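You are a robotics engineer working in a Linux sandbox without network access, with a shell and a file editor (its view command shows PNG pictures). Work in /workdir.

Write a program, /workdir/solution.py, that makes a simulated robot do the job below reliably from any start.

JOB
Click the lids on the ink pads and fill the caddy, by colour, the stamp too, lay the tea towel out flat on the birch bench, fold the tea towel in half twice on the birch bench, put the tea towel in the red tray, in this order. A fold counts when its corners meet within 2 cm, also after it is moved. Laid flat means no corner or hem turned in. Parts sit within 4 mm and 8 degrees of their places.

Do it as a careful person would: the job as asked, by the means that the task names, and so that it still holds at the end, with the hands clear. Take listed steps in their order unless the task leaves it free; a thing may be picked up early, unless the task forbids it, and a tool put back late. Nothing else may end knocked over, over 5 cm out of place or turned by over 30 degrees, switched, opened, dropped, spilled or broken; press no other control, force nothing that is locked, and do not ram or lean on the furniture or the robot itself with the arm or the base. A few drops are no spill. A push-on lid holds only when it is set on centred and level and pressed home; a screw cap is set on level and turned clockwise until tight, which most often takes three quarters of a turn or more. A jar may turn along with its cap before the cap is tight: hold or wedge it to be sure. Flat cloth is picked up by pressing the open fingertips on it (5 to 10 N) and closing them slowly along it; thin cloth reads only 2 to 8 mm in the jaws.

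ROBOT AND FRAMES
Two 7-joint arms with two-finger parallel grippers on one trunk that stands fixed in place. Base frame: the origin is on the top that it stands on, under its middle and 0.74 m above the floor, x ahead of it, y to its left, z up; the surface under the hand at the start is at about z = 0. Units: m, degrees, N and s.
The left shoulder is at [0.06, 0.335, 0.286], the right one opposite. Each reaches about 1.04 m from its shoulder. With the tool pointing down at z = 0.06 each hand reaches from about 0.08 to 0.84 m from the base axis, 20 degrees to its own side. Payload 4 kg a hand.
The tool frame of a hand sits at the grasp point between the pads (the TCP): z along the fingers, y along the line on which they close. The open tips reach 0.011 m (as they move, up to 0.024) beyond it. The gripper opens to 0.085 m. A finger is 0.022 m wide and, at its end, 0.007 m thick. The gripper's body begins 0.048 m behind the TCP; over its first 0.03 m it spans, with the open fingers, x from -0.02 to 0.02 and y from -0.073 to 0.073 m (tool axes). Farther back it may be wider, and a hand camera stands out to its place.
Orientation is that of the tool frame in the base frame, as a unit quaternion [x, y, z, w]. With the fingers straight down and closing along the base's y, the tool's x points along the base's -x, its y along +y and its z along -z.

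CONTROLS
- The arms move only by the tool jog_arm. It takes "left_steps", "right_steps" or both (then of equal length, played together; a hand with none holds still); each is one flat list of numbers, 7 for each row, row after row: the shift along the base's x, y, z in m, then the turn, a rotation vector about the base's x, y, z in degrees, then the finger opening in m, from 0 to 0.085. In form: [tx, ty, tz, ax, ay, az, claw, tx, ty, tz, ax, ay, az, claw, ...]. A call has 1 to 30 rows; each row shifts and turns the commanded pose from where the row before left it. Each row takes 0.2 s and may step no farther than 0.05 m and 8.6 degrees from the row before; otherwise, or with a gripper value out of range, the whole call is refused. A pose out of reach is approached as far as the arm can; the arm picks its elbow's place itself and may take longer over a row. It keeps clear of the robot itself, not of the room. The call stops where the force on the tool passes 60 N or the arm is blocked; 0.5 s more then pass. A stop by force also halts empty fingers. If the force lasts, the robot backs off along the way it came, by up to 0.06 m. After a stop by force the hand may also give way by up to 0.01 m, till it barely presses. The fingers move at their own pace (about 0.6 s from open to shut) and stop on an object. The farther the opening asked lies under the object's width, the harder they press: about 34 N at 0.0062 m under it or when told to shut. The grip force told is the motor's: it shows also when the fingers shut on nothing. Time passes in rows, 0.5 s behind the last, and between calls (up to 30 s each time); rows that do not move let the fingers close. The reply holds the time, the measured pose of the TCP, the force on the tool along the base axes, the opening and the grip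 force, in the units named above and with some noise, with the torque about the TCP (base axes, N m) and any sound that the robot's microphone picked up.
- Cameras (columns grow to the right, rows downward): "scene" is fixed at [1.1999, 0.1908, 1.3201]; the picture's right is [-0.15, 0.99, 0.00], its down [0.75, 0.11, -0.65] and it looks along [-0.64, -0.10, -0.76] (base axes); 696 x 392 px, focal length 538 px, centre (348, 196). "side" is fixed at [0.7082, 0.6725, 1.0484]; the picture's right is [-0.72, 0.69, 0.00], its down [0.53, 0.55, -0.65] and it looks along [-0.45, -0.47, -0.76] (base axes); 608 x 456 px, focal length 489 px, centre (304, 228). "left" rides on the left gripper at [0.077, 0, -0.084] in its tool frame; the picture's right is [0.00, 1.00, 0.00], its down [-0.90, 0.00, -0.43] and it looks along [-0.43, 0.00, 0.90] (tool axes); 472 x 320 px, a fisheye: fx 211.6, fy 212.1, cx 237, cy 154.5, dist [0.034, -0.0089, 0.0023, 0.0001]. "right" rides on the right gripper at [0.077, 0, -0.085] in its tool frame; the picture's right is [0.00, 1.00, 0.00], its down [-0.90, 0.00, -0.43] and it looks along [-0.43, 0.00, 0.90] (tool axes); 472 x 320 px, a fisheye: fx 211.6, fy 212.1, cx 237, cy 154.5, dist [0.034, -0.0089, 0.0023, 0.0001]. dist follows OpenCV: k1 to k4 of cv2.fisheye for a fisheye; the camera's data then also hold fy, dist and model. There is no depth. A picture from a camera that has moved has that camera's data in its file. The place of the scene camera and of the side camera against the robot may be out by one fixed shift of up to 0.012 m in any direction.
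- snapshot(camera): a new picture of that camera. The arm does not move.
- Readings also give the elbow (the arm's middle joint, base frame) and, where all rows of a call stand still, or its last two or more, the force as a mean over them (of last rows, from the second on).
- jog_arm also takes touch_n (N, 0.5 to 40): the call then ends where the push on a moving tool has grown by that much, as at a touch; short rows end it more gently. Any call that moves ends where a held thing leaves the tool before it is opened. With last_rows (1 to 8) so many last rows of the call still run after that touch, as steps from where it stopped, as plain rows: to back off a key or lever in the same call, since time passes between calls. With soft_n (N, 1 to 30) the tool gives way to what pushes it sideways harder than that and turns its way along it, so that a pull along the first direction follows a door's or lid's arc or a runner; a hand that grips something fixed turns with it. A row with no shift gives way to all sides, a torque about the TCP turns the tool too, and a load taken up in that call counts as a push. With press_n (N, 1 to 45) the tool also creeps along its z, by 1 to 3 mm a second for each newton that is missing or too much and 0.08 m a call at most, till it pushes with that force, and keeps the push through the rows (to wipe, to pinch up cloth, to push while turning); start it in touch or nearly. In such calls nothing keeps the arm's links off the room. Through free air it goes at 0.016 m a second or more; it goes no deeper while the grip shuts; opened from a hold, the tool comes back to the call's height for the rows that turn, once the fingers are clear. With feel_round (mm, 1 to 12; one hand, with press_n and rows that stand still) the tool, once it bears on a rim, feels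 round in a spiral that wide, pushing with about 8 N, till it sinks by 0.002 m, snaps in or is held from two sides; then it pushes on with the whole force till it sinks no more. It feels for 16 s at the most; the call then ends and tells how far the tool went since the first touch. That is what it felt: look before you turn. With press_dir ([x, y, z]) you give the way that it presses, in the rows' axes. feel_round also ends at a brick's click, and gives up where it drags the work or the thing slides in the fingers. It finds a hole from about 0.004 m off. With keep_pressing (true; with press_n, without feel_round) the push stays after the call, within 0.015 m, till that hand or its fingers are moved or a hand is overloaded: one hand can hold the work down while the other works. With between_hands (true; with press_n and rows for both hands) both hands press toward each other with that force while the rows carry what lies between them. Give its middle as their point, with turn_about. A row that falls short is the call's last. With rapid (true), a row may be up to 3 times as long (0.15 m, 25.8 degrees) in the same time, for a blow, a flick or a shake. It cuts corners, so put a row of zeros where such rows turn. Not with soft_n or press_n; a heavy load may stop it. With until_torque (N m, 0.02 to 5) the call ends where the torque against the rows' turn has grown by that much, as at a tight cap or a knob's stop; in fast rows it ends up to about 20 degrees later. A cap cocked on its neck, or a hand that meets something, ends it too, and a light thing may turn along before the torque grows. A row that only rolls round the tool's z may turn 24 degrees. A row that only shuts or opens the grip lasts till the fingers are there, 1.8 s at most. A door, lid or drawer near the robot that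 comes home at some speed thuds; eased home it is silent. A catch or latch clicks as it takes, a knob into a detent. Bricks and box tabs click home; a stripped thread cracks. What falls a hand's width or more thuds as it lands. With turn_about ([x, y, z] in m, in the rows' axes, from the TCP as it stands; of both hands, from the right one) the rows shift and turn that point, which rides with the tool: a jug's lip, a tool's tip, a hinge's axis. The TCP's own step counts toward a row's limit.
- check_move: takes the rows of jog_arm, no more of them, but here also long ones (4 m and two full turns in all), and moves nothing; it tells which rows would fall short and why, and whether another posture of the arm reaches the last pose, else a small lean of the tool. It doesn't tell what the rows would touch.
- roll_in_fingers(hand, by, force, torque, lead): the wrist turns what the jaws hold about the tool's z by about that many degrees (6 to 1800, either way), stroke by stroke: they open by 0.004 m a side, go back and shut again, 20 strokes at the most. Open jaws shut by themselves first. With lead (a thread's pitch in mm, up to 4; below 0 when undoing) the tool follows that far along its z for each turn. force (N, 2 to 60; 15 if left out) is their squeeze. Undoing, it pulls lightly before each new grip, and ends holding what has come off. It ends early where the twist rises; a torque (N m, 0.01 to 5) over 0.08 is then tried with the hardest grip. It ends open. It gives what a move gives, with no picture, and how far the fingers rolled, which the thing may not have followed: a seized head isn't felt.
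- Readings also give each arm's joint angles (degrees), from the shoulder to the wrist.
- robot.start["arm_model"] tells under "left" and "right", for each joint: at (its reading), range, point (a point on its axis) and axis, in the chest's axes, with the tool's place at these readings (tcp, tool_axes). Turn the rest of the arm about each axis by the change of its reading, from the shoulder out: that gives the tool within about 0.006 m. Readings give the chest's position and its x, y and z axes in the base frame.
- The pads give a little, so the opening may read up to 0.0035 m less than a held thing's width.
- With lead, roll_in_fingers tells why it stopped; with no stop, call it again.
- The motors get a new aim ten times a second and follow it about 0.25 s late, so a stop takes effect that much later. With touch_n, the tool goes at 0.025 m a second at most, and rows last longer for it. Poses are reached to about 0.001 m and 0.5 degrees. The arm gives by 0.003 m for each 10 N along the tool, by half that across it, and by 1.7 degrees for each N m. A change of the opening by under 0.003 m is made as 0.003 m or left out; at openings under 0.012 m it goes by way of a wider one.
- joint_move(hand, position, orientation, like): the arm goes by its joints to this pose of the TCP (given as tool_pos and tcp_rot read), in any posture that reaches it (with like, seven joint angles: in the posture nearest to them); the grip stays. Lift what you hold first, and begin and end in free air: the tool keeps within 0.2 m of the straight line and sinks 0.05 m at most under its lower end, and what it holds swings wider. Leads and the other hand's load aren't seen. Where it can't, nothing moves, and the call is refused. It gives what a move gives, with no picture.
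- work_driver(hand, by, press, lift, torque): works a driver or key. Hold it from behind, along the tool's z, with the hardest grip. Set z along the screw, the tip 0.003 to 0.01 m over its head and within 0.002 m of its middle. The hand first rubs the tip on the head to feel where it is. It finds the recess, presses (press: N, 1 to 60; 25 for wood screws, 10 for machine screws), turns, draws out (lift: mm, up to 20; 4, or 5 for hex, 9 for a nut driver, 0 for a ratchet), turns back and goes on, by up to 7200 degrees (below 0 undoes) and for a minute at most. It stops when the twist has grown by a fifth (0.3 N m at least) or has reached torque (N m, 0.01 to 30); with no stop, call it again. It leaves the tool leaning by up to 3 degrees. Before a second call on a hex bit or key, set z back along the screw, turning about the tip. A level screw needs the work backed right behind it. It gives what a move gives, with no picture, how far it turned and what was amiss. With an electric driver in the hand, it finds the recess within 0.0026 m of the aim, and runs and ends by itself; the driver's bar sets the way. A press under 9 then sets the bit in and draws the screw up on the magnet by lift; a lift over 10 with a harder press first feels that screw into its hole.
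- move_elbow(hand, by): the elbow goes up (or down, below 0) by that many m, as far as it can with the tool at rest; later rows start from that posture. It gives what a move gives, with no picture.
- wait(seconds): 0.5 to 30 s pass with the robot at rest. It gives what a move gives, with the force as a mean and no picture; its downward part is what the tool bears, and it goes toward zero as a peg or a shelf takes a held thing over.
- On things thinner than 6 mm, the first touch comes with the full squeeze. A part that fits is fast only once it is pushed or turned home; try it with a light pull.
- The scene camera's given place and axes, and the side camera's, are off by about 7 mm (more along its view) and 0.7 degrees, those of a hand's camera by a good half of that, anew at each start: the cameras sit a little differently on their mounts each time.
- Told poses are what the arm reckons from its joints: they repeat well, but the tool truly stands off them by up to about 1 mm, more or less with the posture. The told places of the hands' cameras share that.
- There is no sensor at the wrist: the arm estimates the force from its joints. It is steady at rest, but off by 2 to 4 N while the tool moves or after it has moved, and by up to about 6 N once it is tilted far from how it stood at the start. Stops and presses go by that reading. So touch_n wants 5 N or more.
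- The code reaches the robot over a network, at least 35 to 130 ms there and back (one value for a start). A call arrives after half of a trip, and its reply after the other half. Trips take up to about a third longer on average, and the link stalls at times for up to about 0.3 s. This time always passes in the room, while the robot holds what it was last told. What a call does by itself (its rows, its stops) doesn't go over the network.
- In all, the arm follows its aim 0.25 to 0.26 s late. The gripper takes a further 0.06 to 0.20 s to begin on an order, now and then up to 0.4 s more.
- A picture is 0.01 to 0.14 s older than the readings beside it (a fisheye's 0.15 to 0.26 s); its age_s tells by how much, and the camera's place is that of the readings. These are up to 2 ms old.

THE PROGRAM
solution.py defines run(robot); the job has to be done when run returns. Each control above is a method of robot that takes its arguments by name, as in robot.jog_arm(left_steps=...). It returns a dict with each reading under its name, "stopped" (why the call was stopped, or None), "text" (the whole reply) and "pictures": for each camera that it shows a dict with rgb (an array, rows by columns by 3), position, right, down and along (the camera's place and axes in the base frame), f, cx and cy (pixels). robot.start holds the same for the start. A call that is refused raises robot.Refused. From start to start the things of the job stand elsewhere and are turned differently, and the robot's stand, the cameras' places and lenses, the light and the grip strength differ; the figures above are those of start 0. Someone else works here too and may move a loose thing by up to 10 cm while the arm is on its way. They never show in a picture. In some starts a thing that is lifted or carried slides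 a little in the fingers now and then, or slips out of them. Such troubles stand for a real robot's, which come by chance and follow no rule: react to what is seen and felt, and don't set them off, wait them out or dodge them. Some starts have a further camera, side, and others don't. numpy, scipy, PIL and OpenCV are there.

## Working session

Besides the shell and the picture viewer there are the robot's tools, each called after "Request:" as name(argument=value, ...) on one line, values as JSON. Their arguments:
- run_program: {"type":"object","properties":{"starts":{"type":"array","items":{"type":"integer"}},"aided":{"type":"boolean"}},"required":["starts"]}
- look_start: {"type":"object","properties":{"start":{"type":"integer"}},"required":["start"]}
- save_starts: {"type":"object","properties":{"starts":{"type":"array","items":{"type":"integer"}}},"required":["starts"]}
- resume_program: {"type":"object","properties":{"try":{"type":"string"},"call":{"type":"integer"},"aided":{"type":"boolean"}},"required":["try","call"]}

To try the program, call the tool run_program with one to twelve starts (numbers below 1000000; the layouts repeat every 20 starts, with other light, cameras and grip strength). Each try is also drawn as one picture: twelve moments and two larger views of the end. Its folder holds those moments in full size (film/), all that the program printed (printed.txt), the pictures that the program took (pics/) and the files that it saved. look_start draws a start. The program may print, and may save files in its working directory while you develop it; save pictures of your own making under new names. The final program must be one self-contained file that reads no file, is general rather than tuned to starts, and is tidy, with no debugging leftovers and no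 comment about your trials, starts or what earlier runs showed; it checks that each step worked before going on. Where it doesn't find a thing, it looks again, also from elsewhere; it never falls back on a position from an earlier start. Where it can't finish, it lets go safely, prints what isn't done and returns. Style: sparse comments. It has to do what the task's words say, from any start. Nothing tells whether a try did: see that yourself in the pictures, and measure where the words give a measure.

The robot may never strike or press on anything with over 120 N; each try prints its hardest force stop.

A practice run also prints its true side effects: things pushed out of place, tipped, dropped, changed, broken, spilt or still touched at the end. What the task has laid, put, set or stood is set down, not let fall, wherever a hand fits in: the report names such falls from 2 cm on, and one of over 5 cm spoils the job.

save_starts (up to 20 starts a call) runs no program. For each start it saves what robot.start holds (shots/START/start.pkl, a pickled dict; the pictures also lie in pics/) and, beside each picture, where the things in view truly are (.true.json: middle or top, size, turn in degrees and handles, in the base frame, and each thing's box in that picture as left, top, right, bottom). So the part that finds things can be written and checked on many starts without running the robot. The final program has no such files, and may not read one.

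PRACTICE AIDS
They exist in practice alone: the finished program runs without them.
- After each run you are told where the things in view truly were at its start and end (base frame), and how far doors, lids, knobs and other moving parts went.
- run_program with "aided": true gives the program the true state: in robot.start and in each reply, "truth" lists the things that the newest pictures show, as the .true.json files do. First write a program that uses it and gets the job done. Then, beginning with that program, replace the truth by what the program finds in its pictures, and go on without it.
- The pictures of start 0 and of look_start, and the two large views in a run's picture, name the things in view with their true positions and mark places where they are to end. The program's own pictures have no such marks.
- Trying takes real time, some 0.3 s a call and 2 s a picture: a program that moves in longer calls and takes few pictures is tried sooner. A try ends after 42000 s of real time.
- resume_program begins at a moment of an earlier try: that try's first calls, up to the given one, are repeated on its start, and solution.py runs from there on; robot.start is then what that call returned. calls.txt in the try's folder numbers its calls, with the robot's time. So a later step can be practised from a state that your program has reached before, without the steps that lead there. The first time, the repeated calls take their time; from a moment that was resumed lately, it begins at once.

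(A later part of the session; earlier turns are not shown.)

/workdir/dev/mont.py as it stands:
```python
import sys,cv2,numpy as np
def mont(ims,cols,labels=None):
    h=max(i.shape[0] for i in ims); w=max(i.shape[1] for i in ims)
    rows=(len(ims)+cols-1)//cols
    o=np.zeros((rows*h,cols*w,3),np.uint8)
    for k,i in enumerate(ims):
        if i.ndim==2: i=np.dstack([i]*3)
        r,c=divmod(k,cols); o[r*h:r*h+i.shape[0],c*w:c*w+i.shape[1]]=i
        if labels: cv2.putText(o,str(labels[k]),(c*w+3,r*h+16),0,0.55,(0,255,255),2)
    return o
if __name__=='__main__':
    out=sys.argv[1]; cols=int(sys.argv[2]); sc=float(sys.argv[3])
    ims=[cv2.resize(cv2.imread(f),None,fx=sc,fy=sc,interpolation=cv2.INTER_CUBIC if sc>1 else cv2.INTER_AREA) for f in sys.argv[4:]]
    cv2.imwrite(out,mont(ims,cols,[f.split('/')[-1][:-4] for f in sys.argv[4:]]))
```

View /workdir/tmp/a.png

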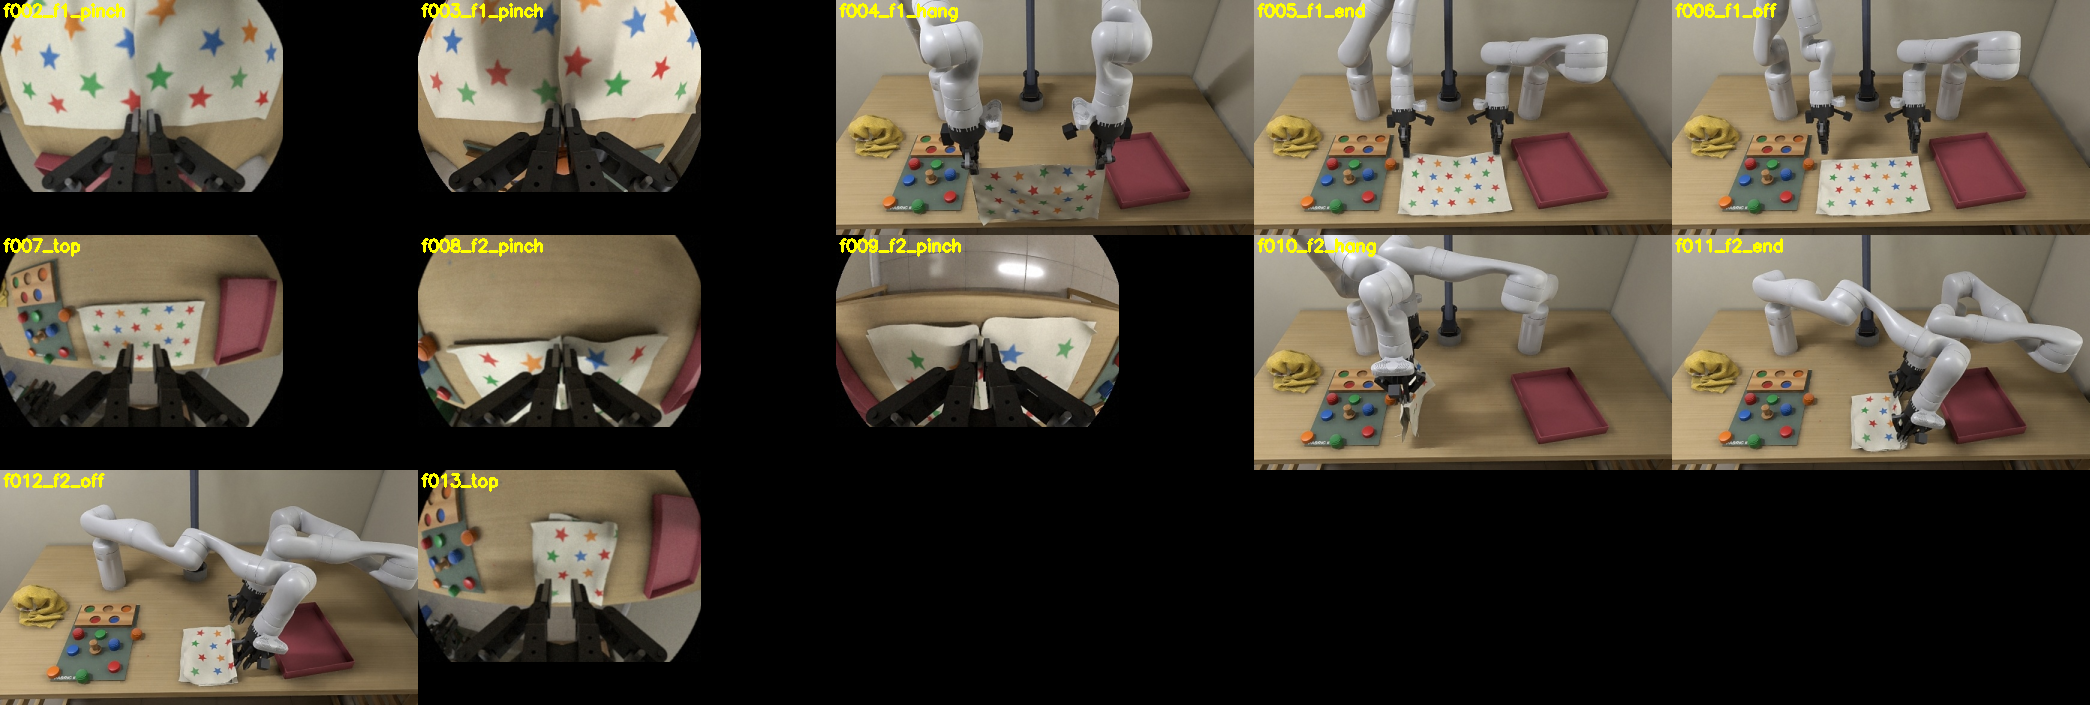

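```bash
cd /workdir && ls && cat src/a_core.py && cat b.sh
```

```text
__pycache__
b.sh
dev
exp
pics
runs
shots
solution.py
src
start0
tmp
"""Caps the ink pads, fills the caddy, then spreads, folds and trays the tea towel."""
import itertools

import cv2
import numpy as np
from scipy import ndimage, optimize
from scipy.spatial.transform import Rotation as Rot

HANDS = ("left", "right")
SIDE = {"left": 1.0, "right": -1.0}
OTHER = {"left": "right", "right": "left"}
OPEN = 0.085
UP = np.array([0.0, 0.0, 1.0])


class Trouble(Exception):
    """A step did not work."""


# ---------------------------------------------------------------- geometry

def norm(v):
    return float(np.linalg.norm(v))


def unit(v):
    return np.asarray(v, float) / max(norm(v), 1e-9)


def at(xy, z):
    return np.array([xy[0], xy[1], z], float)


def heading(deg):
    return np.array([np.cos(np.radians(deg)), np.sin(np.radians(deg))])


def bearing(v):
    return float(np.degrees(np.arctan2(v[1], v[0])))


def wrap(deg, period=360.0):
    return (deg + period / 2) % period - period / 2


def down(yaw=0.0, lean=0.0):
    """Fingers down; a positive lean swings the tips toward the camera's side."""
    return Rot.from_euler("ZY", [yaw, 180.0 + lean], degrees=True)


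class View:
    """A picture with its camera model."""

    def __init__(self, pic):
        self.rgb = np.ascontiguousarray(pic["rgb"], np.uint8)
        self.pos = np.array(pic["position"], float)
        self.axes = np.array([pic["right"], pic["down"], pic["along"]], float)
        self.f = np.array([pic["f"], pic.get("fy", pic["f"])], float)
        self.c = np.array([pic["cx"], pic["cy"]], float) - 0.5
        self.fisheye = pic.get("model") == "fisheye"
        self.dist = np.array(pic["dist"], float)[:4] if self.fisheye else np.zeros(4)

    def _bend(self, t):
        k, s = self.dist, t * t
        return t * (1 + s * (k[0] + s * (k[1] + s * (k[2] + s * k[3]))))

    def project(self, points):
        q = (np.asarray(points, float) - self.pos) @ self.axes.T
        if not self.fisheye:
            return q[..., :2] / np.maximum(q[..., 2:], 1e-3) * self.f + self.c
        r = np.maximum(np.hypot(q[..., 0], q[..., 1]), 1e-9)
        scale = self._bend(np.arctan2(r, q[..., 2])) / r
        return q[..., :2] * scale[..., None] * self.f + self.c

    def rays(self, pixels):
        m = (np.asarray(pixels, float) - self.c) / self.f
        r = np.maximum(np.linalg.norm(m, axis=-1, keepdims=True), 1e-9)
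        t = r if self.fisheye else np.arctan(r)
        for _ in range(6 if self.fisheye else 0):
            t = t * r / self._bend(t)
        return np.concatenate([m / r * np.sin(t), np.cos(t)], -1) @ self.axes

    def on_plane(self, pixels, z):
        d = self.rays(pixels)
        return self.pos + d * (z - self.pos[2]) / np.minimum(d[..., 2:], -1e-3)


# ---------------------------------------------------------------- the robot

class Arms:
    """Absolute moves and pictures on top of the robot's relative rows."""

    def __init__(self, robot):
        self.robot = robot
        self.now = dict(robot.start)
        self.aim = {h: (self.pos(h), self.rot(h)) for h in HANDS}
        self.claw = {h: 0.0 if self.now[h + "_grasp_force"] > 5 else min(OPEN, self.gap(h)) for h in HANDS}

    def pos(self, hand):
        return np.array(self.now[hand + "_tool_pos"], float)

    def rot(self, hand):
        return Rot.from_quat(self.now[hand + "_tcp_rot"])

    def gap(self, hand):
        return float(self.now[hand + "_finger_gap"])

    def force(self, hand):
        return np.array(self.now[hand + "_ft_force"], float)

    def call(self, name, **args):
        reply = getattr(self.robot, name)(**args)
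        self.now.update(reply)
        return reply

    def look(self, camera):
        return View(self.call("snapshot", camera=camera)["pictures"][camera])

    def wait(self, seconds):
        return self.call("wait", seconds=seconds)

    def rows(self, rows, **options):
        count = len(next(iter(rows.values())))
        for i in range(0, count, 30):
            steps = {h + "_steps": [float(x) for x in np.ravel(r[i:i + 30])] for h, r in rows.items()}
            reply = self.call("jog_arm", **steps, **options)
            for h, r in rows.items():
                self._track(h, r[i:i + 30], reply["stopped"] or "press_n" in options)
            if reply["stopped"]:
                break
        return reply

    def _track(self, hand, rows, lost):
        """Follow the commanded pose, which the next rows start from."""
        p, r = self.aim[hand]
        for row in rows:
            p, r = p + row[:3], Rot.from_rotvec(row[3:6], degrees=True) * r
        miss, turn = self.pos(hand) - p, (self.rot(hand) * r.inv()).as_rotvec()
        loaded = norm(self.force(hand)) > 7
        trust = 1.0 if lost else 0.0 if loaded or 0.002 < norm(miss) < 0.006 else 0.3 if norm(miss) <= 0.002 else 1.0
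        self.aim[hand] = (p + trust * miss, Rot.from_rotvec(trust * turn) * r)

    def follow(self, paths, speed=0.22, spin=40.0, **options):
        """paths: hand -> list of (position, rotation or None); the hands pass them together."""
        rows = {h: [] for h in paths}
        last = {h: self.aim[h] for h in paths}
        for poses in zip(*paths.values()):
            legs = {}
            for h, (p, r) in zip(paths, poses):
                r = last[h][1] if r is None else r
                legs[h] = np.r_[p - last[h][0], (r * last[h][1].inv()).as_rotvec(degrees=True)]
                last[h] = (np.asarray(p, float), r)
            seconds = max(max(norm(d[:3]) / speed, norm(d[3:]) / spin) for d in legs.values())
            n = max(1, int(np.ceil(seconds / 0.2)))
            for h, d in legs.items():
                rows[h] += [np.r_[d / n, self.claw[h]]] * n
        return self.rows(rows, **options)

    def move(self, hand, position, rotation=None, **options):
        return self.follow({hand: [(np.asarray(position, float), rotation)]}, **options)

    def shift(self, hand, delta, **options):
        return self.move(hand, self.aim[hand][0] + delta, **options)

    def grip(self, hands, opening, steps=1, hold=0, **options):
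        rows = {}
        for h in [hands] if isinstance(hands, str) else hands:
            ramp = np.linspace(min(OPEN, max(self.gap(h), 0.0)), opening, steps + 1)[1:]
            rows[h] = [np.r_[np.zeros(6), g] for g in list(ramp) + [opening] * hold]
            self.claw[h] = opening
        return self.rows(rows, **options)

#!/bin/bash
cd /workdir; cat "$@" > solution.py; python3 -m py_compile solution.py
```

```bash
cd /workdir && cat exp/dbg.py exp/lib3.py exp/lib4.py; cat dev/last.sh; ls runs exp dev
```

```text
import pickle as _pk, time as _tm
_T0=_tm.time()
def log(*x):
    with np.printoptions(precision=4,suppress=True,linewidth=200), open('log.txt','a') as f: print(*x,file=f)
def brief(a,h,tag=''):
    t=a.now['text']
    extra=[l[:150] for l in t.split('\n') if not l.startswith(('left','right','chest','clock','taken'))]
    log(tag,h,'t',a.now['clock'],'rt %.0f'%(_tm.time()-_T0),a.now[h+'_tool_pos'],'F',a.now[h+'_ft_force'],'gap',a.gap(h),a.now[h+'_grasp_force'],extra)
def truth(a,name):
    return [t for t in a.now.get('truth',[]) if t['name']==name]
_N=[0]
def film(a,tag,cams=('side',)):
    for c in cams:
        v=a.look(c); _N[0]+=1
        cv2.imwrite('f%03d_%s.jpg'%(_N[0],tag),v.rgb[...,::-1])
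    t=truth(a,'tea towel')
    if t: log('  TOWEL',tag,t[0]['own_corners'],t[0].get('lies_open'),t[0].get('top_z'),{k:v for k,v in t[0].items() if k not in('name','centre','corners','top_z','own_corners','lies_open')})
    return np.array(t[0]['own_corners']) if t else None
_call=Arms.call
def _logged(self,name,**args):
    r=_call(self,name,**args)
    if name!='snapshot':
        extra=[l[:230] for l in r['text'].split('\n') if not l.startswith(('left_','right_','chest','clock','taken','left joints allow','right joints allow')) and 'by as much as was asked' not in l]
        if extra: log('   !!',r['clock'],name,extra)
    return r
Arms.call=_logged
def yaw_for(h,b):
    # camera side at bearing b
    return SIDE[h]*((SIDE[h]*(b-180)+45)%360-45)
def turn_path(a,h,p,yaw,lean=0):
    x=a.aim[h][1].apply([1,0,0]); y0=yaw_for(h,bearing(x)); p0=a.aim[h][0]
    return [((p0+p)/2,down((y0+yaw)/2,lean/2)),(np.array(p,float),down(yaw,lean))]
def pinch(a,spots,opening=0.065,f=7):
    for h in spots: a.claw[h]=opening
    a.follow({h:turn_path(a,h,at(p,0.06),y,l)+[(at(p,0.026),None)] for h,(p,y,l) in spots.items()})
    rows=[[0,0,0,0,0,0,opening]]*3+[[0,0,0.0,0,0,0,g] for g in np.arange(opening-0.01,0.013,-0.01)]+[[0,0,0,0,0,0,0]]
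    t=a.now['clock']
    a.rows({h:np.array(rows) for h in spots},press_n=f)
    for h in spots: a.claw[h]=0; brief(a,h,'pinch %.1fs'%(a.now['clock']-t))
def corner(a,h,i,u,side=0.0):
    for d in (0.018,0.028,0.035,0.04):
        tip=film(a,'tip',[h])[i]; y=yaw_for(h,bearing(u))
        pinch(a,{h:(tip[:2]+u*d+down(y).apply([0,side,0])[:2],y,0)})
        a.shift(h,[0,0,0.04]); brief(a,h,'up')
        if a.gap(h)>0.001: film(a,'got',[h]); return
        a.grip(h,0.065)
    raise Trouble('no')
REACH=0.0235
def pose(xy,height,yaw,lean=0.0):
    R=down(yaw,lean)
    return at(xy,height+0.011*abs(np.sin(np.radians(lean))))-R.apply([0,0,REACH]),R
def ease(h,xy,height,yaw,lean=0.0):
    sh=np.array([0.06,0.335*SIDE[h],0.286])
    for d in sorted(range(-45,46),key=abs):
        p,R=pose(xy,height,yaw,lean+d)
        if 0.255<norm(p-R.apply([0,0,0.31])-sh)<0.715: return lean+d
    return lean
def epose(h,xy,height,yaw,lean=0.0):
    return pose(xy,height,yaw,ease(h,xy,height,yaw,lean))
def cur_yaw(a,h):
    return yaw_for(h,bearing(a.aim[h][1].apply([0,1,0]))+90)
def goto(a,T,**o):
    # T: hand -> xy,height,yaw,lean
    P={}
    for h,(xy,z,y,l) in T.items():
        p,R=epose(h,xy,z,y,l); y0=cur_yaw(a,h); p0=a.aim[h][0]
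        t0=(a.aim[h][1]*down(y0).inv()).as_rotvec(); t1=(R*down(y).inv()).as_rotvec()
        P[h]=[(p0+(p-p0)*s,Rot.from_rotvec(t0+(t1-t0)*s)*down(y0+(y-y0)*s)) for s in (1/3,2/3,1)]
    return a.follow(P,**o)
def pinch2(a,S,opening=0.06):
    for h in S: a.claw[h]=opening
    goto(a,{h:(p,0.05,y,l) for h,(p,y,l) in S.items()})
    a.follow({h:[epose(h,p,0.006,y,l)] for h,(p,y,l) in S.items()},speed=0.08)
    Z=[0]*6
    a.rows({h:np.array([Z+[opening]]*5+[Z+[0]]*2) for h in S},press_n=7)
    for h in S: a.claw[h]=0; brief(a,h,'pinch')
def bis(p,q,r): return unit(unit(q-p)+unit(r-p))
def fold(a,J,depth,end_lean,endz,tag,opening=0.06,flipcam=()):
    # J: hand -> corner, inward u, target, inward v
    S={h:(c+u*depth,yaw_for(h,bearing(-u if h in flipcam else u)),0) for h,(c,u,t,v) in J.items()}
    pinch2(a,S,opening)
    P={}
    for h,(c,u,t,v) in J.items():
        s0=c+u*(depth+0.011); s1=t+v*(depth+0.011); D=norm(s1-s0); y0=S[h][1]; dy=wrap(bearing(-v)-bearing(u)); sg=-1 if h in flipcam else 1
        P[h]=[]
        for s,z in ((0.03,0.06),(0.2,0.25),(0.4,0.38),(0.55,0.38),(0.75,0.23),(0.92,0.08),(1,0)):
            y=y0+dy*s; l=-sg*end_lean*min(1,s*1.5)
            P[h].append(epose(h,s0+(s1-s0)*s-sg*heading(y+180)*0.011,max(z*D,endz),y,l))
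    a.follow({h:p[:4] for h,p in P.items()},speed=0.15); film(a,tag+'_mid',['scene'])
    a.follow({h:p[4:] for h,p in P.items()},speed=0.1)
    for h in J: brief(a,h,'end')
    film(a,tag+'_end',list(J))
    a.grip(list(J),0.03); film(a,tag+'_open',list(J))
    a.follow({h:[(a.aim[h][0]-at(J[h][3],0)*0.045,None),(a.aim[h][0]-at(J[h][3],0)*0.045+UP*0.05,None)] for h in J},speed=0.08)
    return film(a,tag+'_off',list(J)+['scene'])
def fold(a,J,end_lean,endz,tag,opening=0.06,flipcam=(),slack=0.008,short=0.0,turn=1.0):
    S={h:(c+u*d,yaw_for(h,bearing(-u if h in flipcam else u)),0) for h,(c,u,t,v,d) in J.items()}
    pinch2(a,S,opening); film(a,tag+'_pinch',list(J))
    P={}
    for h,(c,u,t,v,depth) in J.items():
        s0=c+u*(depth+0.011); s1=t+v*(depth+0.011); e=unit(s1-s0); D=norm(s1-s0); s1=s1+unit(u+v)*slack-e*short
        y0=S[h][1]; dy=turn*wrap(bearing(-v)-bearing(u)); sg=-1 if h in flipcam else 1
        P[h]=[]
        for s,z in ((0.03,0.06),(0.2,0.25),(0.4,0.38),(0.55,0.38),(0.75,0.27),(0.92,0.14),(1,0)):
            y=y0+dy*s; l=-sg*end_lean[h]*min(1,s*1.5)
            P[h].append(epose(h,s0+(s1-s0)*s-sg*heading(y+180)*0.011,max(z*D,endz*(s>0.5)),y,l))
    a.follow(P,speed=0.15)
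    for h in J: brief(a,h,'end')
    film(a,tag+'_end',['scene'])
    a.grip(list(J),0.06); film(a,tag+'_open',list(J))
    a.follow({h:[(a.aim[h][0]+at(unit(J[h][2]-J[h][0]),0)*0.03+UP*0.05,None)] for h in J},speed=0.1)
    return film(a,tag+'_off',list(J)+['scene'])
def tilted(xy,height,yaw,d,deg):
    R=Rot.from_rotvec(np.cross(UP,at(d,0))*deg,degrees=True)*down(yaw)
    return at(xy,height)-R.apply([0,0,REACH]),R
def midfold(a,S,half,d,endshift,tag,opening,lean=30,drag=0.05):
    pinch2(a,S,opening); film(a,tag+'_pinch',list(S))
    top=endshift-half-drag
    a.follow({h:[pose(p,0.03,y),pose(p,half+0.025,y),pose(p+d*top,half+0.025,y)] for h,(p,y,l) in S.items()},speed=0.15)
    for h in S: brief(a,h,'hang')
    film(a,tag+'_hang',['scene'])
    a.follow({h:[tilted(p+d*(top+s),z,y,d,l) for s,z,l in ((0.03,half-0.005,0),(0.03+drag+half*0.4,half*0.55,lean/2),(drag+half,0.015,lean))] for h,(p,y,l) in S.items()},speed=0.12)
    film(a,tag+'_end',['scene'])
    a.grip(list(S),0.02)
    a.follow({h:[(a.aim[h][0]+at(d,0)*0.03+UP*0.01,None),(a.aim[h][0]+at(d,0)*0.04+UP*0.08,None)] for h in S},speed=0.1)
    return film(a,tag+'_off',['scene'])
#!/bin/bash
# usage: last.sh [cols] [scale] [nth from last] [glob]
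cd /workdir; d=$(ls -d runs/* | sort -V | tail -${3:-1} | head -1); echo $d; cut -c1-260 $d/log.txt; python3 dev/mont.py tmp/a.png ${1:-3} ${2:-0.8} $d/${4:-f*.jpg}
dev:
last.sh
mont.py
tab.py

exp:
dbg.py
e1.py
e2.py
e3.py
e4.py
e5.py
e6.py
e7.py
e8.py
e9.py
lib3.py
lib4.py

runs:
002_start0
003_start0
004_start0
005_start0
005_start2
005_start7
006_start2
007_start2
008_start2
009_start2
010_start2
011_start2
012_start2
013_start2
```

```bash
cd /workdir && cat exp/e3.py exp/e4.py exp/e9.py exp/e1.py; cat runs/013_start2/log.txt | cut -c1-300; cat shots/2/pics/*scene.true.json | head -c 3000
```

```text
def yaw_for(h,b):
    # camera side at bearing b
    return SIDE[h]*((SIDE[h]*(b-180)+45)%360-45)
def turn_path(a,h,p,yaw,lean=0):
    x=a.aim[h][1].apply([1,0,0]); y0=yaw_for(h,bearing(x)); p0=a.aim[h][0]
    return [((p0+p)/2,down((y0+yaw)/2,lean/2)),(np.array(p,float),down(yaw,lean))]
def pinch(a,spots,opening=0.035):
    for h in spots: a.claw[h]=opening
    a.follow({h:turn_path(a,h,at(p,0.09),y,l)+[(at(p,0.028),None)] for h,(p,y,l) in spots.items()})
    rows=[[0,0,0,0,0,0,opening]]*4+[[0,0,0.0002,0,0,0,g] for g in np.linspace(opening,0,7)[1:]]+[[0,0,0,0,0,0,0]]
    brief(a,h,'pre')
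    a.rows({h:np.array(rows) for h in spots},press_n=7)
    for h in spots: a.claw[h]=0; brief(a,h,'pinch')
def run(robot):
    a=Arms(robot)
    a.move('right',[0.4,-0.3,0.25],down())
    C=film(a,'start'); c=np.array(truth(a,'tea towel')[0]['centre'])
    pinch(a,{'left':(c+[0.06,0.01,0],0,0)},0.05)
    h='left'
    for k in range(2):
        o=OTHER[h]; s=SIDE[h]
        y=s*53
        a.follow({h:[(at(a.pos(h),0.25),None)]+[(np.array([0.38,-s*0.06,0.53]),down(y,35))]}); brief(a,h,'hang')
        C=film(a,'hang'); i=int(np.argmin(C[:,2])); L=a.pos(h)[2]-C[i,2]; log('L',L)
        d=np.array([-0.6,0.8*s,0]); p0=np.array([0.42,-s*0.1,0])
        a.follow({h:[(p0+UP*(L+0.01),None),(p0+d*0.37+UP*(L-0.2),down(y,10))],o:turn_path(a,o,np.array([0.42,-s*0.32,0.2]),-y)},speed=0.2)
        C=film(a,'trail'); tip=C[i]
        u=unit((a.pos(h)-tip)[:2])
        a.claw[o]=0.035
        a.move(o,at(tip[:2]-u*0.02,0.12),down(yaw_for(o,bearing(u)))); film(a,'tip',[o])
        pinch(a,{o:(tip[:2]+u*0.018,yaw_for(o,bearing(u)),0)})
        if k==0:
            a.follow({o:[(np.array([0.36,-s*0.1,0.3]),None)],h:[(np.array([0.24,s*0.12,0.25]),None)]})
            a.grip(h,0.06); film(a,'handover')
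            a.move(h,[0.35,s*0.3,0.3])
            h=o
    a.follow({h:[(np.array([0.25,SIDE[h]*0.2-0.04,0.3]),down(SIDE[h]*90))] for h in HANDS})
    a.follow({h:[(np.array([0.25,SIDE[h]*0.25-0.04,0.3]),down(SIDE[h]*90))] for h in HANDS},touch_n=5,speed=0.025)
    for h in HANDS: brief(a,h,'stretch')
    w=norm(a.pos('left')-a.pos('right'))/2-0.008
    film(a,'stretch',['scene'])
    a.follow({h:[(np.array([x,SIDE[h]*w-0.05,z]),None) for x,z in((0.2,0.28),(0.42,0.06),(0.5,0.045))] for h in HANDS})
    C=film(a,'diag',['scene'])
    a.grip('left',0.05)
    a.follow({'left':[(at(a.pos('left'),0.15),None),(np.array([0.3,0.0,0.25]),down(180,20))]})
    C=film(a,'diag',['left'])
    dd=np.linalg.norm(C-a.pos('right'),axis=1); o=np.argsort(dd); A,B,D,Cc=C[o]
    u=unit(unit((A-B)[:2])+unit((Cc-B)[:2]))
    pinch(a,{'left':(B[:2]+u*0.018,yaw_for('left',bearing(u)),0)})
    a.follow({h:[(at(a.pos(h),0.2),None),(np.array([0.42,SIDE[h]*0.12,0.45]),down(SIDE[h]*135))] for h in HANDS})
    a.follow({h:[(np.array([0.42,SIDE[h]*0.16,0.45]),None)] for h in HANDS},touch_n=5,speed=0.025)
    for h in HANDS: brief(a,h,'stretch')
    w=norm(a.pos('left')-a.pos('right'))/2-0.004
    film(a,'edge',['scene'])
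    a.follow({h:[(np.array([x,SIDE[h]*w,z]),Rot.from_euler('y',l,degrees=True)*down(SIDE[h]*135)) for x,z,l in((0.6,0.45,-20),(0.6,0.33,-10),(0.3,0.08,0),(0.15,0.04,10))] for h in HANDS})
    for h in HANDS: brief(a,h,'laid')
    film(a,'laid',['scene'])
    a.grip(HANDS,0.04)
    a.follow({h:[(at(a.pos(h),0.15),None),(np.array([0.3,0.0 if h=='left' else -0.35,0.28]),down(SIDE[h]*90,25))] for h in HANDS})
    film(a,'flat',['left'])
def run(robot):
    a=Arms(robot)
    C=film(a,'trail'); 
    corner(a,'left',0,unit((a.pos('right')-C[0])[:2]),0.008)
    a.follow({h:[(np.array([0.25,SIDE[h]*0.2-0.04,0.3]),down(SIDE[h]*90))] for h in HANDS})
    a.follow({h:[(np.array([0.25,SIDE[h]*0.25-0.04,0.3]),down(SIDE[h]*90))] for h in HANDS},touch_n=5,speed=0.025)
    for h in HANDS: brief(a,h,'stretch')
    w=norm(a.pos('left')-a.pos('right'))/2-0.008
    film(a,'stretch',['scene'])
    a.follow({h:[(np.array([x,SIDE[h]*w-0.01,z+(0.05 if h=='right' else 0)]),None) for x,z in((0.2,0.28),(0.42,0.06),(0.5,0.045))] for h in HANDS})
    C=film(a,'diag',['scene'])
    a.grip('left',0.05)
    a.follow({'left':[(at(a.pos('left'),0.15),None),(np.array([0.3,0.0,0.25]),down(180,20))]})
    C=film(a,'diag',['left'])
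    dd=np.linalg.norm(C-a.pos('right'),axis=1); o=np.argsort(dd); A,B,D,Cc=C[o]
    u=unit(unit((A-B)[:2])+unit((Cc-B)[:2]))
    corner(a,'left',o[1],u)
    a.follow({h:[(at(a.pos(h),0.2),None),(np.array([0.42,SIDE[h]*0.12,0.45]),down(SIDE[h]*135))] for h in HANDS})
    a.follow({h:[(np.array([0.42,SIDE[h]*0.16,0.45]),None)] for h in HANDS},touch_n=5,speed=0.025)
    for h in HANDS: brief(a,h,'stretch')
    w=norm(a.pos('left')-a.pos('right'))/2-0.004
    film(a,'edge',['scene'])
    a.follow({h:[(np.array([x,SIDE[h]*w,z]),Rot.from_euler('y',l,degrees=True)*down(SIDE[h]*135)) for x,z,l in((0.6,0.45,-20),(0.6,0.33,-10),(0.3,0.08,0),(0.15,0.04,10))] for h in HANDS})
    for h in HANDS: brief(a,h,'laid')
    film(a,'laid',['scene'])
    a.grip(HANDS,0.04)
    a.follow({h:[(at(a.pos(h),0.15),None),(np.array([0.3,0.0 if h=='left' else -0.35,0.28]),down(SIDE[h]*90,25))] for h in HANDS})
    film(a,'flat',['left'])
def run(robot):
    a=Arms(robot)
    C=film(a,'flat',['left'])[:,:2]; C[1]+=[0.012,-0.008]
    FL,FR,NR,NL=C
    goto(a,{'left':([0.33,0.2],0.12,90,0),'right':([0.33,-0.2],0.12,-90,0)})
    ML=(FL+NL)/2; MR=(FR+NR)/2; ey=unit(ML-MR); ex=np.array([ey[1],-ey[0]])
    S={'left':(ML-ey*0.014,yaw_for('left',bearing(-ey)),0),'right':(MR+ey*0.014,yaw_for('right',bearing(ey)),0)}
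    C=midfold(a,S,0.215,-ex,0.03,'f1',0.045)[:,:2]
    FL=(C[0]+C[3])/2; FR=(C[1]+C[2])/2; ey=unit(FL-FR); ex=np.array([ey[1],-ey[0]]); MF=(FL+FR)/2
    goto(a,{'left':([0.33,0.02],0.2,0,0),'right':([0.52,-0.25],0.12,-180,0)}); film(a,'top',['left'])
    S={'left':(MF-ex*0.19,yaw_for('left',bearing(-ex)),0),'right':(MF-ex*0.018,yaw_for('right',bearing(ex)),0)}
    C=midfold(a,S,0.167,ey,0.08,'f2',0.06,lean=20)[:,:2]
    goto(a,{'left':([0.38,0.02],0.15,0,0),'right':([0.52,-0.25],0.12,-180,0)}); film(a,'top',['left'])
def run(robot):
    a=Arms(robot); h='right'
    a.move(h,[0.43,-0.315,0.15],down()); a.look(h)
    for k in range(3):
        a.move(h,[0.43,-0.315,0.15],down()); print(a.now[h+'_tool_pos'],a.now[h+'_tcp_rot'])
    for k in range(3):
        a.grip(h,0.085); print('z',a.now[h+'_tool_pos'],a.now[h+'_tcp_rot'])
    for i,off in ((0,0.0),(3,0.002),(1,0.001)):
        a.look('scene');a.look('right')
        if i==0: L0=[t['centre'] for t in truth(a,'ink pad lid')]; P0=[t['centre'] for t in truth(a,'round ink pad')]; print(L0,P0)
        lid=L0[i]; pad=P0[i]
        a.claw[h]=0.055
        a.move(h,at(lid,0.08),down())
        a.move(h,at(lid,lid[2]+0.016),down()); brief(a,h,'at lid')
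        a.grip(h,0.03,hold=2); brief(a,h,'grip')
        a.move(h,at(lid,0.09),down()); a.look(h); brief(a,h,'up')
        print([t for t in truth(a,'ink pad lid') if t['centre'][2]>0.04])
        pad=np.array(pad)+[off,0,0]
        a.move(h,at(pad,0.09),down())
        a.move(h,at(pad,0.064),down()); a.look(h); brief(a,h,'over')
        for k in range(14):
            a.rows({h:[[0,0,-0.002,0,0,0,0.03]]}); brief(a,h,'d')
            if a.force(h)[2]>42: break
        a.look(h)
        print([t for t in a.now['truth'] if 'ink pad' in t['name'] and norm(np.array(t['centre'])[:2]-pad[:2])<0.02])
        a.grip(h,0.055); brief(a,h,'open')
        a.move(h,at(pad,0.09),down()); a.look(h)
        print([t for t in a.now['truth'] if 'ink pad' in t['name'] and norm(np.array(t['centre'])[:2]-pad[:2])<0.02])
    for g in (0.085,0.055,0.037,0.02,0.0):
        a.claw[h]=g
        a.move(h,[0.45,-0.1,0.09],down())
        a.move(h,[0.45,-0.1,0.035],down())
        a.move(h,[0.45,-0.1,0.0],down(),touch_n=6,speed=0.01); brief(a,h,'table')
  TOWEL flat [[0.541, 0.197, 0.006], [0.543, -0.129, 0.023], [0.137, -0.165, 0.008], [0.122, 0.155, 0.001]] 0.95 0.023 {}
pinch left t 102.3 rt 43 [0.3317, 0.1617, 0.026] F [0.7, -1.3, 6.6] gap 0.0067 4.1 []
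pinch right t 102.3 rt 43 [0.3453, -0.136, 0.0261] F [-1.6, 1.3, 7.8] gap 0.0024 31.1 []
  TOWEL f1_pinch [[0.522, 0.198, 0.006], [0.527, -0.127, 0.023], [0.147, -0.169, 0.001], [0.13, 0.167, 0.002]] 0.9 0.023 {}
hang left t 106.4 rt 62 [0.5669, 0.1727, 0.2597] F [-1.2, -1.6, 0.1] gap 0.0024 36.1 []
hang right t 106.4 rt 62 [0.5801, -0.127, 0.2607] F [-0.1, -0.3, -1.8] gap 0.0024 30.8 []
  TOWEL f1_hang [[0.58, 0.194, 0.032], [0.603, -0.124, 0.043], [0.578, -0.144, 0.036], [0.57, 0.19, 0.033]] 0.09 0.25 {}
   !! 114.6 jog_arm ['left hand out of reach, approached as far as the arm can: row 15 (row 15: joint 4 at its end (1 is at the shoulder); short by 0.011 m and 1.0 degrees)', 'right hand out of reach, approached as far as the arm can: row 15 (row 15: joint 4 at its end (1 is at the shoulder); short 
  TOWEL f1_end [[0.531, 0.193, 0.008], [0.534, -0.132, 0.024], [0.537, -0.149, 0.002], [0.526, 0.188, 0.001]] 0.49 0.061 {}
   !! 121.2 jog_arm ['left hand out of reach, approached as far as the arm can: row 1 (row 1: joint 4 at its end (1 is at the shoulder); short by 0.009 m and 0.0 degrees)']
  TOWEL f1_off [[0.531, 0.193, 0.008], [0.534, -0.132, 0.024], [0.537, -0.149, 0.002], [0.526, 0.188, 0.001]] 0.51 0.024 {}
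  TOWEL top [[0.531, 0.193, 0.008], [0.534, -0.132, 0.024], [0.537, -0.149, 0.002], [0.526, 0.188, 0.001]] 0.51 0.024 {}
pinch left t 132.6 rt 160 [0.3439, 0.0207, 0.0271] F [5.5, 0.6, 7.1] gap 0.0024 35.8 []
pinch right t 132.6 rt 160 [0.5146, 0.0249, 0.027] F [-3.0, -2.7, 6.7] gap 0.0045 35.5 []
  TOWEL f2_pinch [[0.534, 0.155, 0.01], [0.542, -0.101, 0.024], [0.547, -0.122, 0.002], [0.523, 0.171, 0.003]] 0.43 0.024 {}
hang left t 135.6 rt 184 [0.3439, -0.1154, 0.2139] F [4.7, 0.3, 0.0] gap 0.0024 35.9 []
hang right t 135.6 rt 184 [0.5156, -0.1133, 0.2099] F [-2.6, 0.3, -0.7] gap 0.0045 35.9 []
  TOWEL f2_hang [[0.548, -0.088, 0.076], [0.538, -0.15, 0.063], [0.537, -0.132, 0.032], [0.518, -0.085, 0.034]] 0.1 0.207 {}
  TOWEL f2_end [[0.549, 0.014, 0.001], [0.546, -0.018, 0.031], [0.538, -0.045, 0.002], [0.51, -0.002, 0.001]] 0.26 0.031 {}
   !! 142.2 jog_arm ['right hand out of reach, approached as far as the arm can: row 4 (row 4: joint 4 at its end (1 is at the shoulder); short by 0.009 m and 0.0 degrees)']
  TOWEL f2_off [[0.547, 0.014, 0.001], [0.539, -0.021, 0.025], [0.53, -0.046, 0.003], [0.507, -0.007, 0.001]] 0.27 0.032 {}
  TOWEL top [[0.547, 0.014, 0.001], [0.539, -0.021, 0.025], [0.53, -0.046, 0.003], [0.507, -0.007, 0.001]] 0.27 0.032 {}
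{"time_s": 0.0, "things": [{"name": "round ink pad", "centre": [0.352, -0.387, 0.02], "size": [0.036, 0.036, 0.028], "yaw": 90.0, "tilt": 0, "foot_top_z": [0.006, 0.035], "box": [121, 263, 142, 284]}, {"name": "round ink pad", "centre": [0.399, -0.259, 0.02], "size": [0.036, 0.036, 0.028], "yaw": 166.0, "tilt": 0, "foot_top_z": [0.006, 0.035], "box": [180, 280, 201, 302]}, {"name": "round ink pad", "centre": [0.519, -0.329, 0.02], "size": [0.036, 0.036, 0.028], "yaw": -109.0, "tilt": 0, "foot_top_z": [0.006, 0.035], "box": [125, 332, 149, 356]}, {"name": "round ink pad", "centre": [0.352, -0.194, 0.018], "size": [0.036, 0.036, 0.028], "yaw": -69.0, "tilt": 14, "foot_top_z": [-0.001, 0.037], "box": [218, 263, 237, 284]}, {"name": "star stamp", "centre": [0.418, -0.315, 0.031], "size": [0.036, 0.036, 0.05], "yaw": 90.0, "tilt": 0, "foot_top_z": [0.006, 0.056], "box": [149, 282, 170, 309]}, {"name": "ink pad lid", "centre": [0.484, -0.243, 0.014], "size": [0.037, 0.037, 0.016], "yaw": -90.0, "tilt": 0, "foot_top_z": [0.006, 0.022], "box": [180, 318, 201, 339]}, {"name": "ink pad lid", "centre": [0.418, -0.387, 0.014], "size": [0.037, 0.037, 0.016], "yaw": -90.0, "tilt": 0, "foot_top_z": [0.006, 0.022], "box": [111, 291, 133, 311]}, {"name": "ink pad lid", "centre": [0.352, -0.315, 0.014], "size": [0.037, 0.037, 0.016], "yaw": -90.0, "tilt": 0, "foot_top_z": [0.006, 0.022], "box": [158, 266, 178, 284]}, {"name": "ink pad lid", "centre": [0.501, -0.42, 0.014], "size": [0.037, 0.037, 0.016], "yaw": -147.0, "tilt": 0, "foot_top_z": [0.006, 0.022], "box": [77, 327, 101, 348]}, {"name": "tea towel", "centre": [0.257, -0.016, 0.017], "corners": [[0.395, 0.028, 0.007], [0.127, 0.046, 0.001], [0.146, -0.107, 0.007], [0.384, -0.015, 0.024]], "top_z": 0.059, "own_corners": [[0.37, 0.035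, 0.001], [0.279, -0.015, 0.001], [0.189, 0.037, 0.001], [0.214, -0.103, 0.001]], "lies_open": 0.22, "box": [272, 199, 346, 292]}, {"name": "birch bench", "top": [0.165, 0.03, 0.0], "size": [1.46, 0.78], "yaw": 90.0}, {"name": "towel tray", "top": [0.371, 0.36, 0.004], "size": [0.218, 0.272], "yaw": 100.0}, {"name": "red tray", "centre": [0.371, 0.36, 0.018], "size": [0.226, 0.28, 0.035], "yaw": 100.0, "tilt": 0, "foot_top_z": [0.0, 0.035], "box": [428, 220, 592, 349]}, {"name": "ink board", "centre": [0.36, -0.315, 0.003], "size": [0.22, 0.33, 0.006], "yaw": 90.0, "tilt": 0, "foot_top_z": [0.0, 0.006], "box": [84, 225, 234, 353]}, {"name": "ink caddy", "centre": [0.258, -0.315, 0.013], "size": [0.196, 0.108, 0.014], "yaw": 90.0, "tilt": 0, "foot_top_z": [0.006, 0.02], "box": [124, 223, 228, 263]}]}
```

```bash
cd /workdir && dev/last.sh 4 0.6 1 >/dev/null; cat dev/mont.py; ls runs/013_start2 runs/013_start2/film
```

```text
import sys,cv2,numpy as np
def mont(ims,cols,labels=None):
    h=max(i.shape[0] for i in ims); w=max(i.shape[1] for i in ims)
    rows=(len(ims)+cols-1)//cols
    o=np.zeros((rows*h,cols*w,3),np.uint8)
    for k,i in enumerate(ims):
        if i.ndim==2: i=np.dstack([i]*3)
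        r,c=divmod(k,cols); o[r*h:r*h+i.shape[0],c*w:c*w+i.shape[1]]=i
        if labels: cv2.putText(o,str(labels[k]),(c*w+3,r*h+16),0,0.55,(0,255,255),2)
    return o
if __name__=='__main__':
    out=sys.argv[1]; cols=int(sys.argv[2]); sc=float(sys.argv[3])
    ims=[cv2.resize(cv2.imread(f),None,fx=sc,fy=sc,interpolation=cv2.INTER_CUBIC if sc>1 else cv2.INTER_AREA) for f in sys.argv[4:]]
    cv2.imwrite(out,mont(ims,cols,[f.split('/')[-1][:-4] for f in sys.argv[4:]]))
runs/013_start2:
calls.txt
f001_flat.jpg
f002_f1_pinch.jpg
f003_f1_pinch.jpg
f004_f1_hang.jpg
f005_f1_end.jpg
f006_f1_off.jpg
f007_top.jpg
f008_f2_pinch.jpg
f009_f2_pinch.jpg
f010_f2_hang.jpg
f011_f2_end.jpg
f012_f2_off.jpg
f013_top.jpg
film
film.png
log.txt
pics
printed.txt
solution.py

runs/013_start2/film:
00_87s.png
01_93s.png
02_102s.png
03_115s.png
04_115s.png
05_121s.png
06_121s.png
07_128s.png
08_136s.png
09_139s.png
10_142s.png
11_147s.png
```

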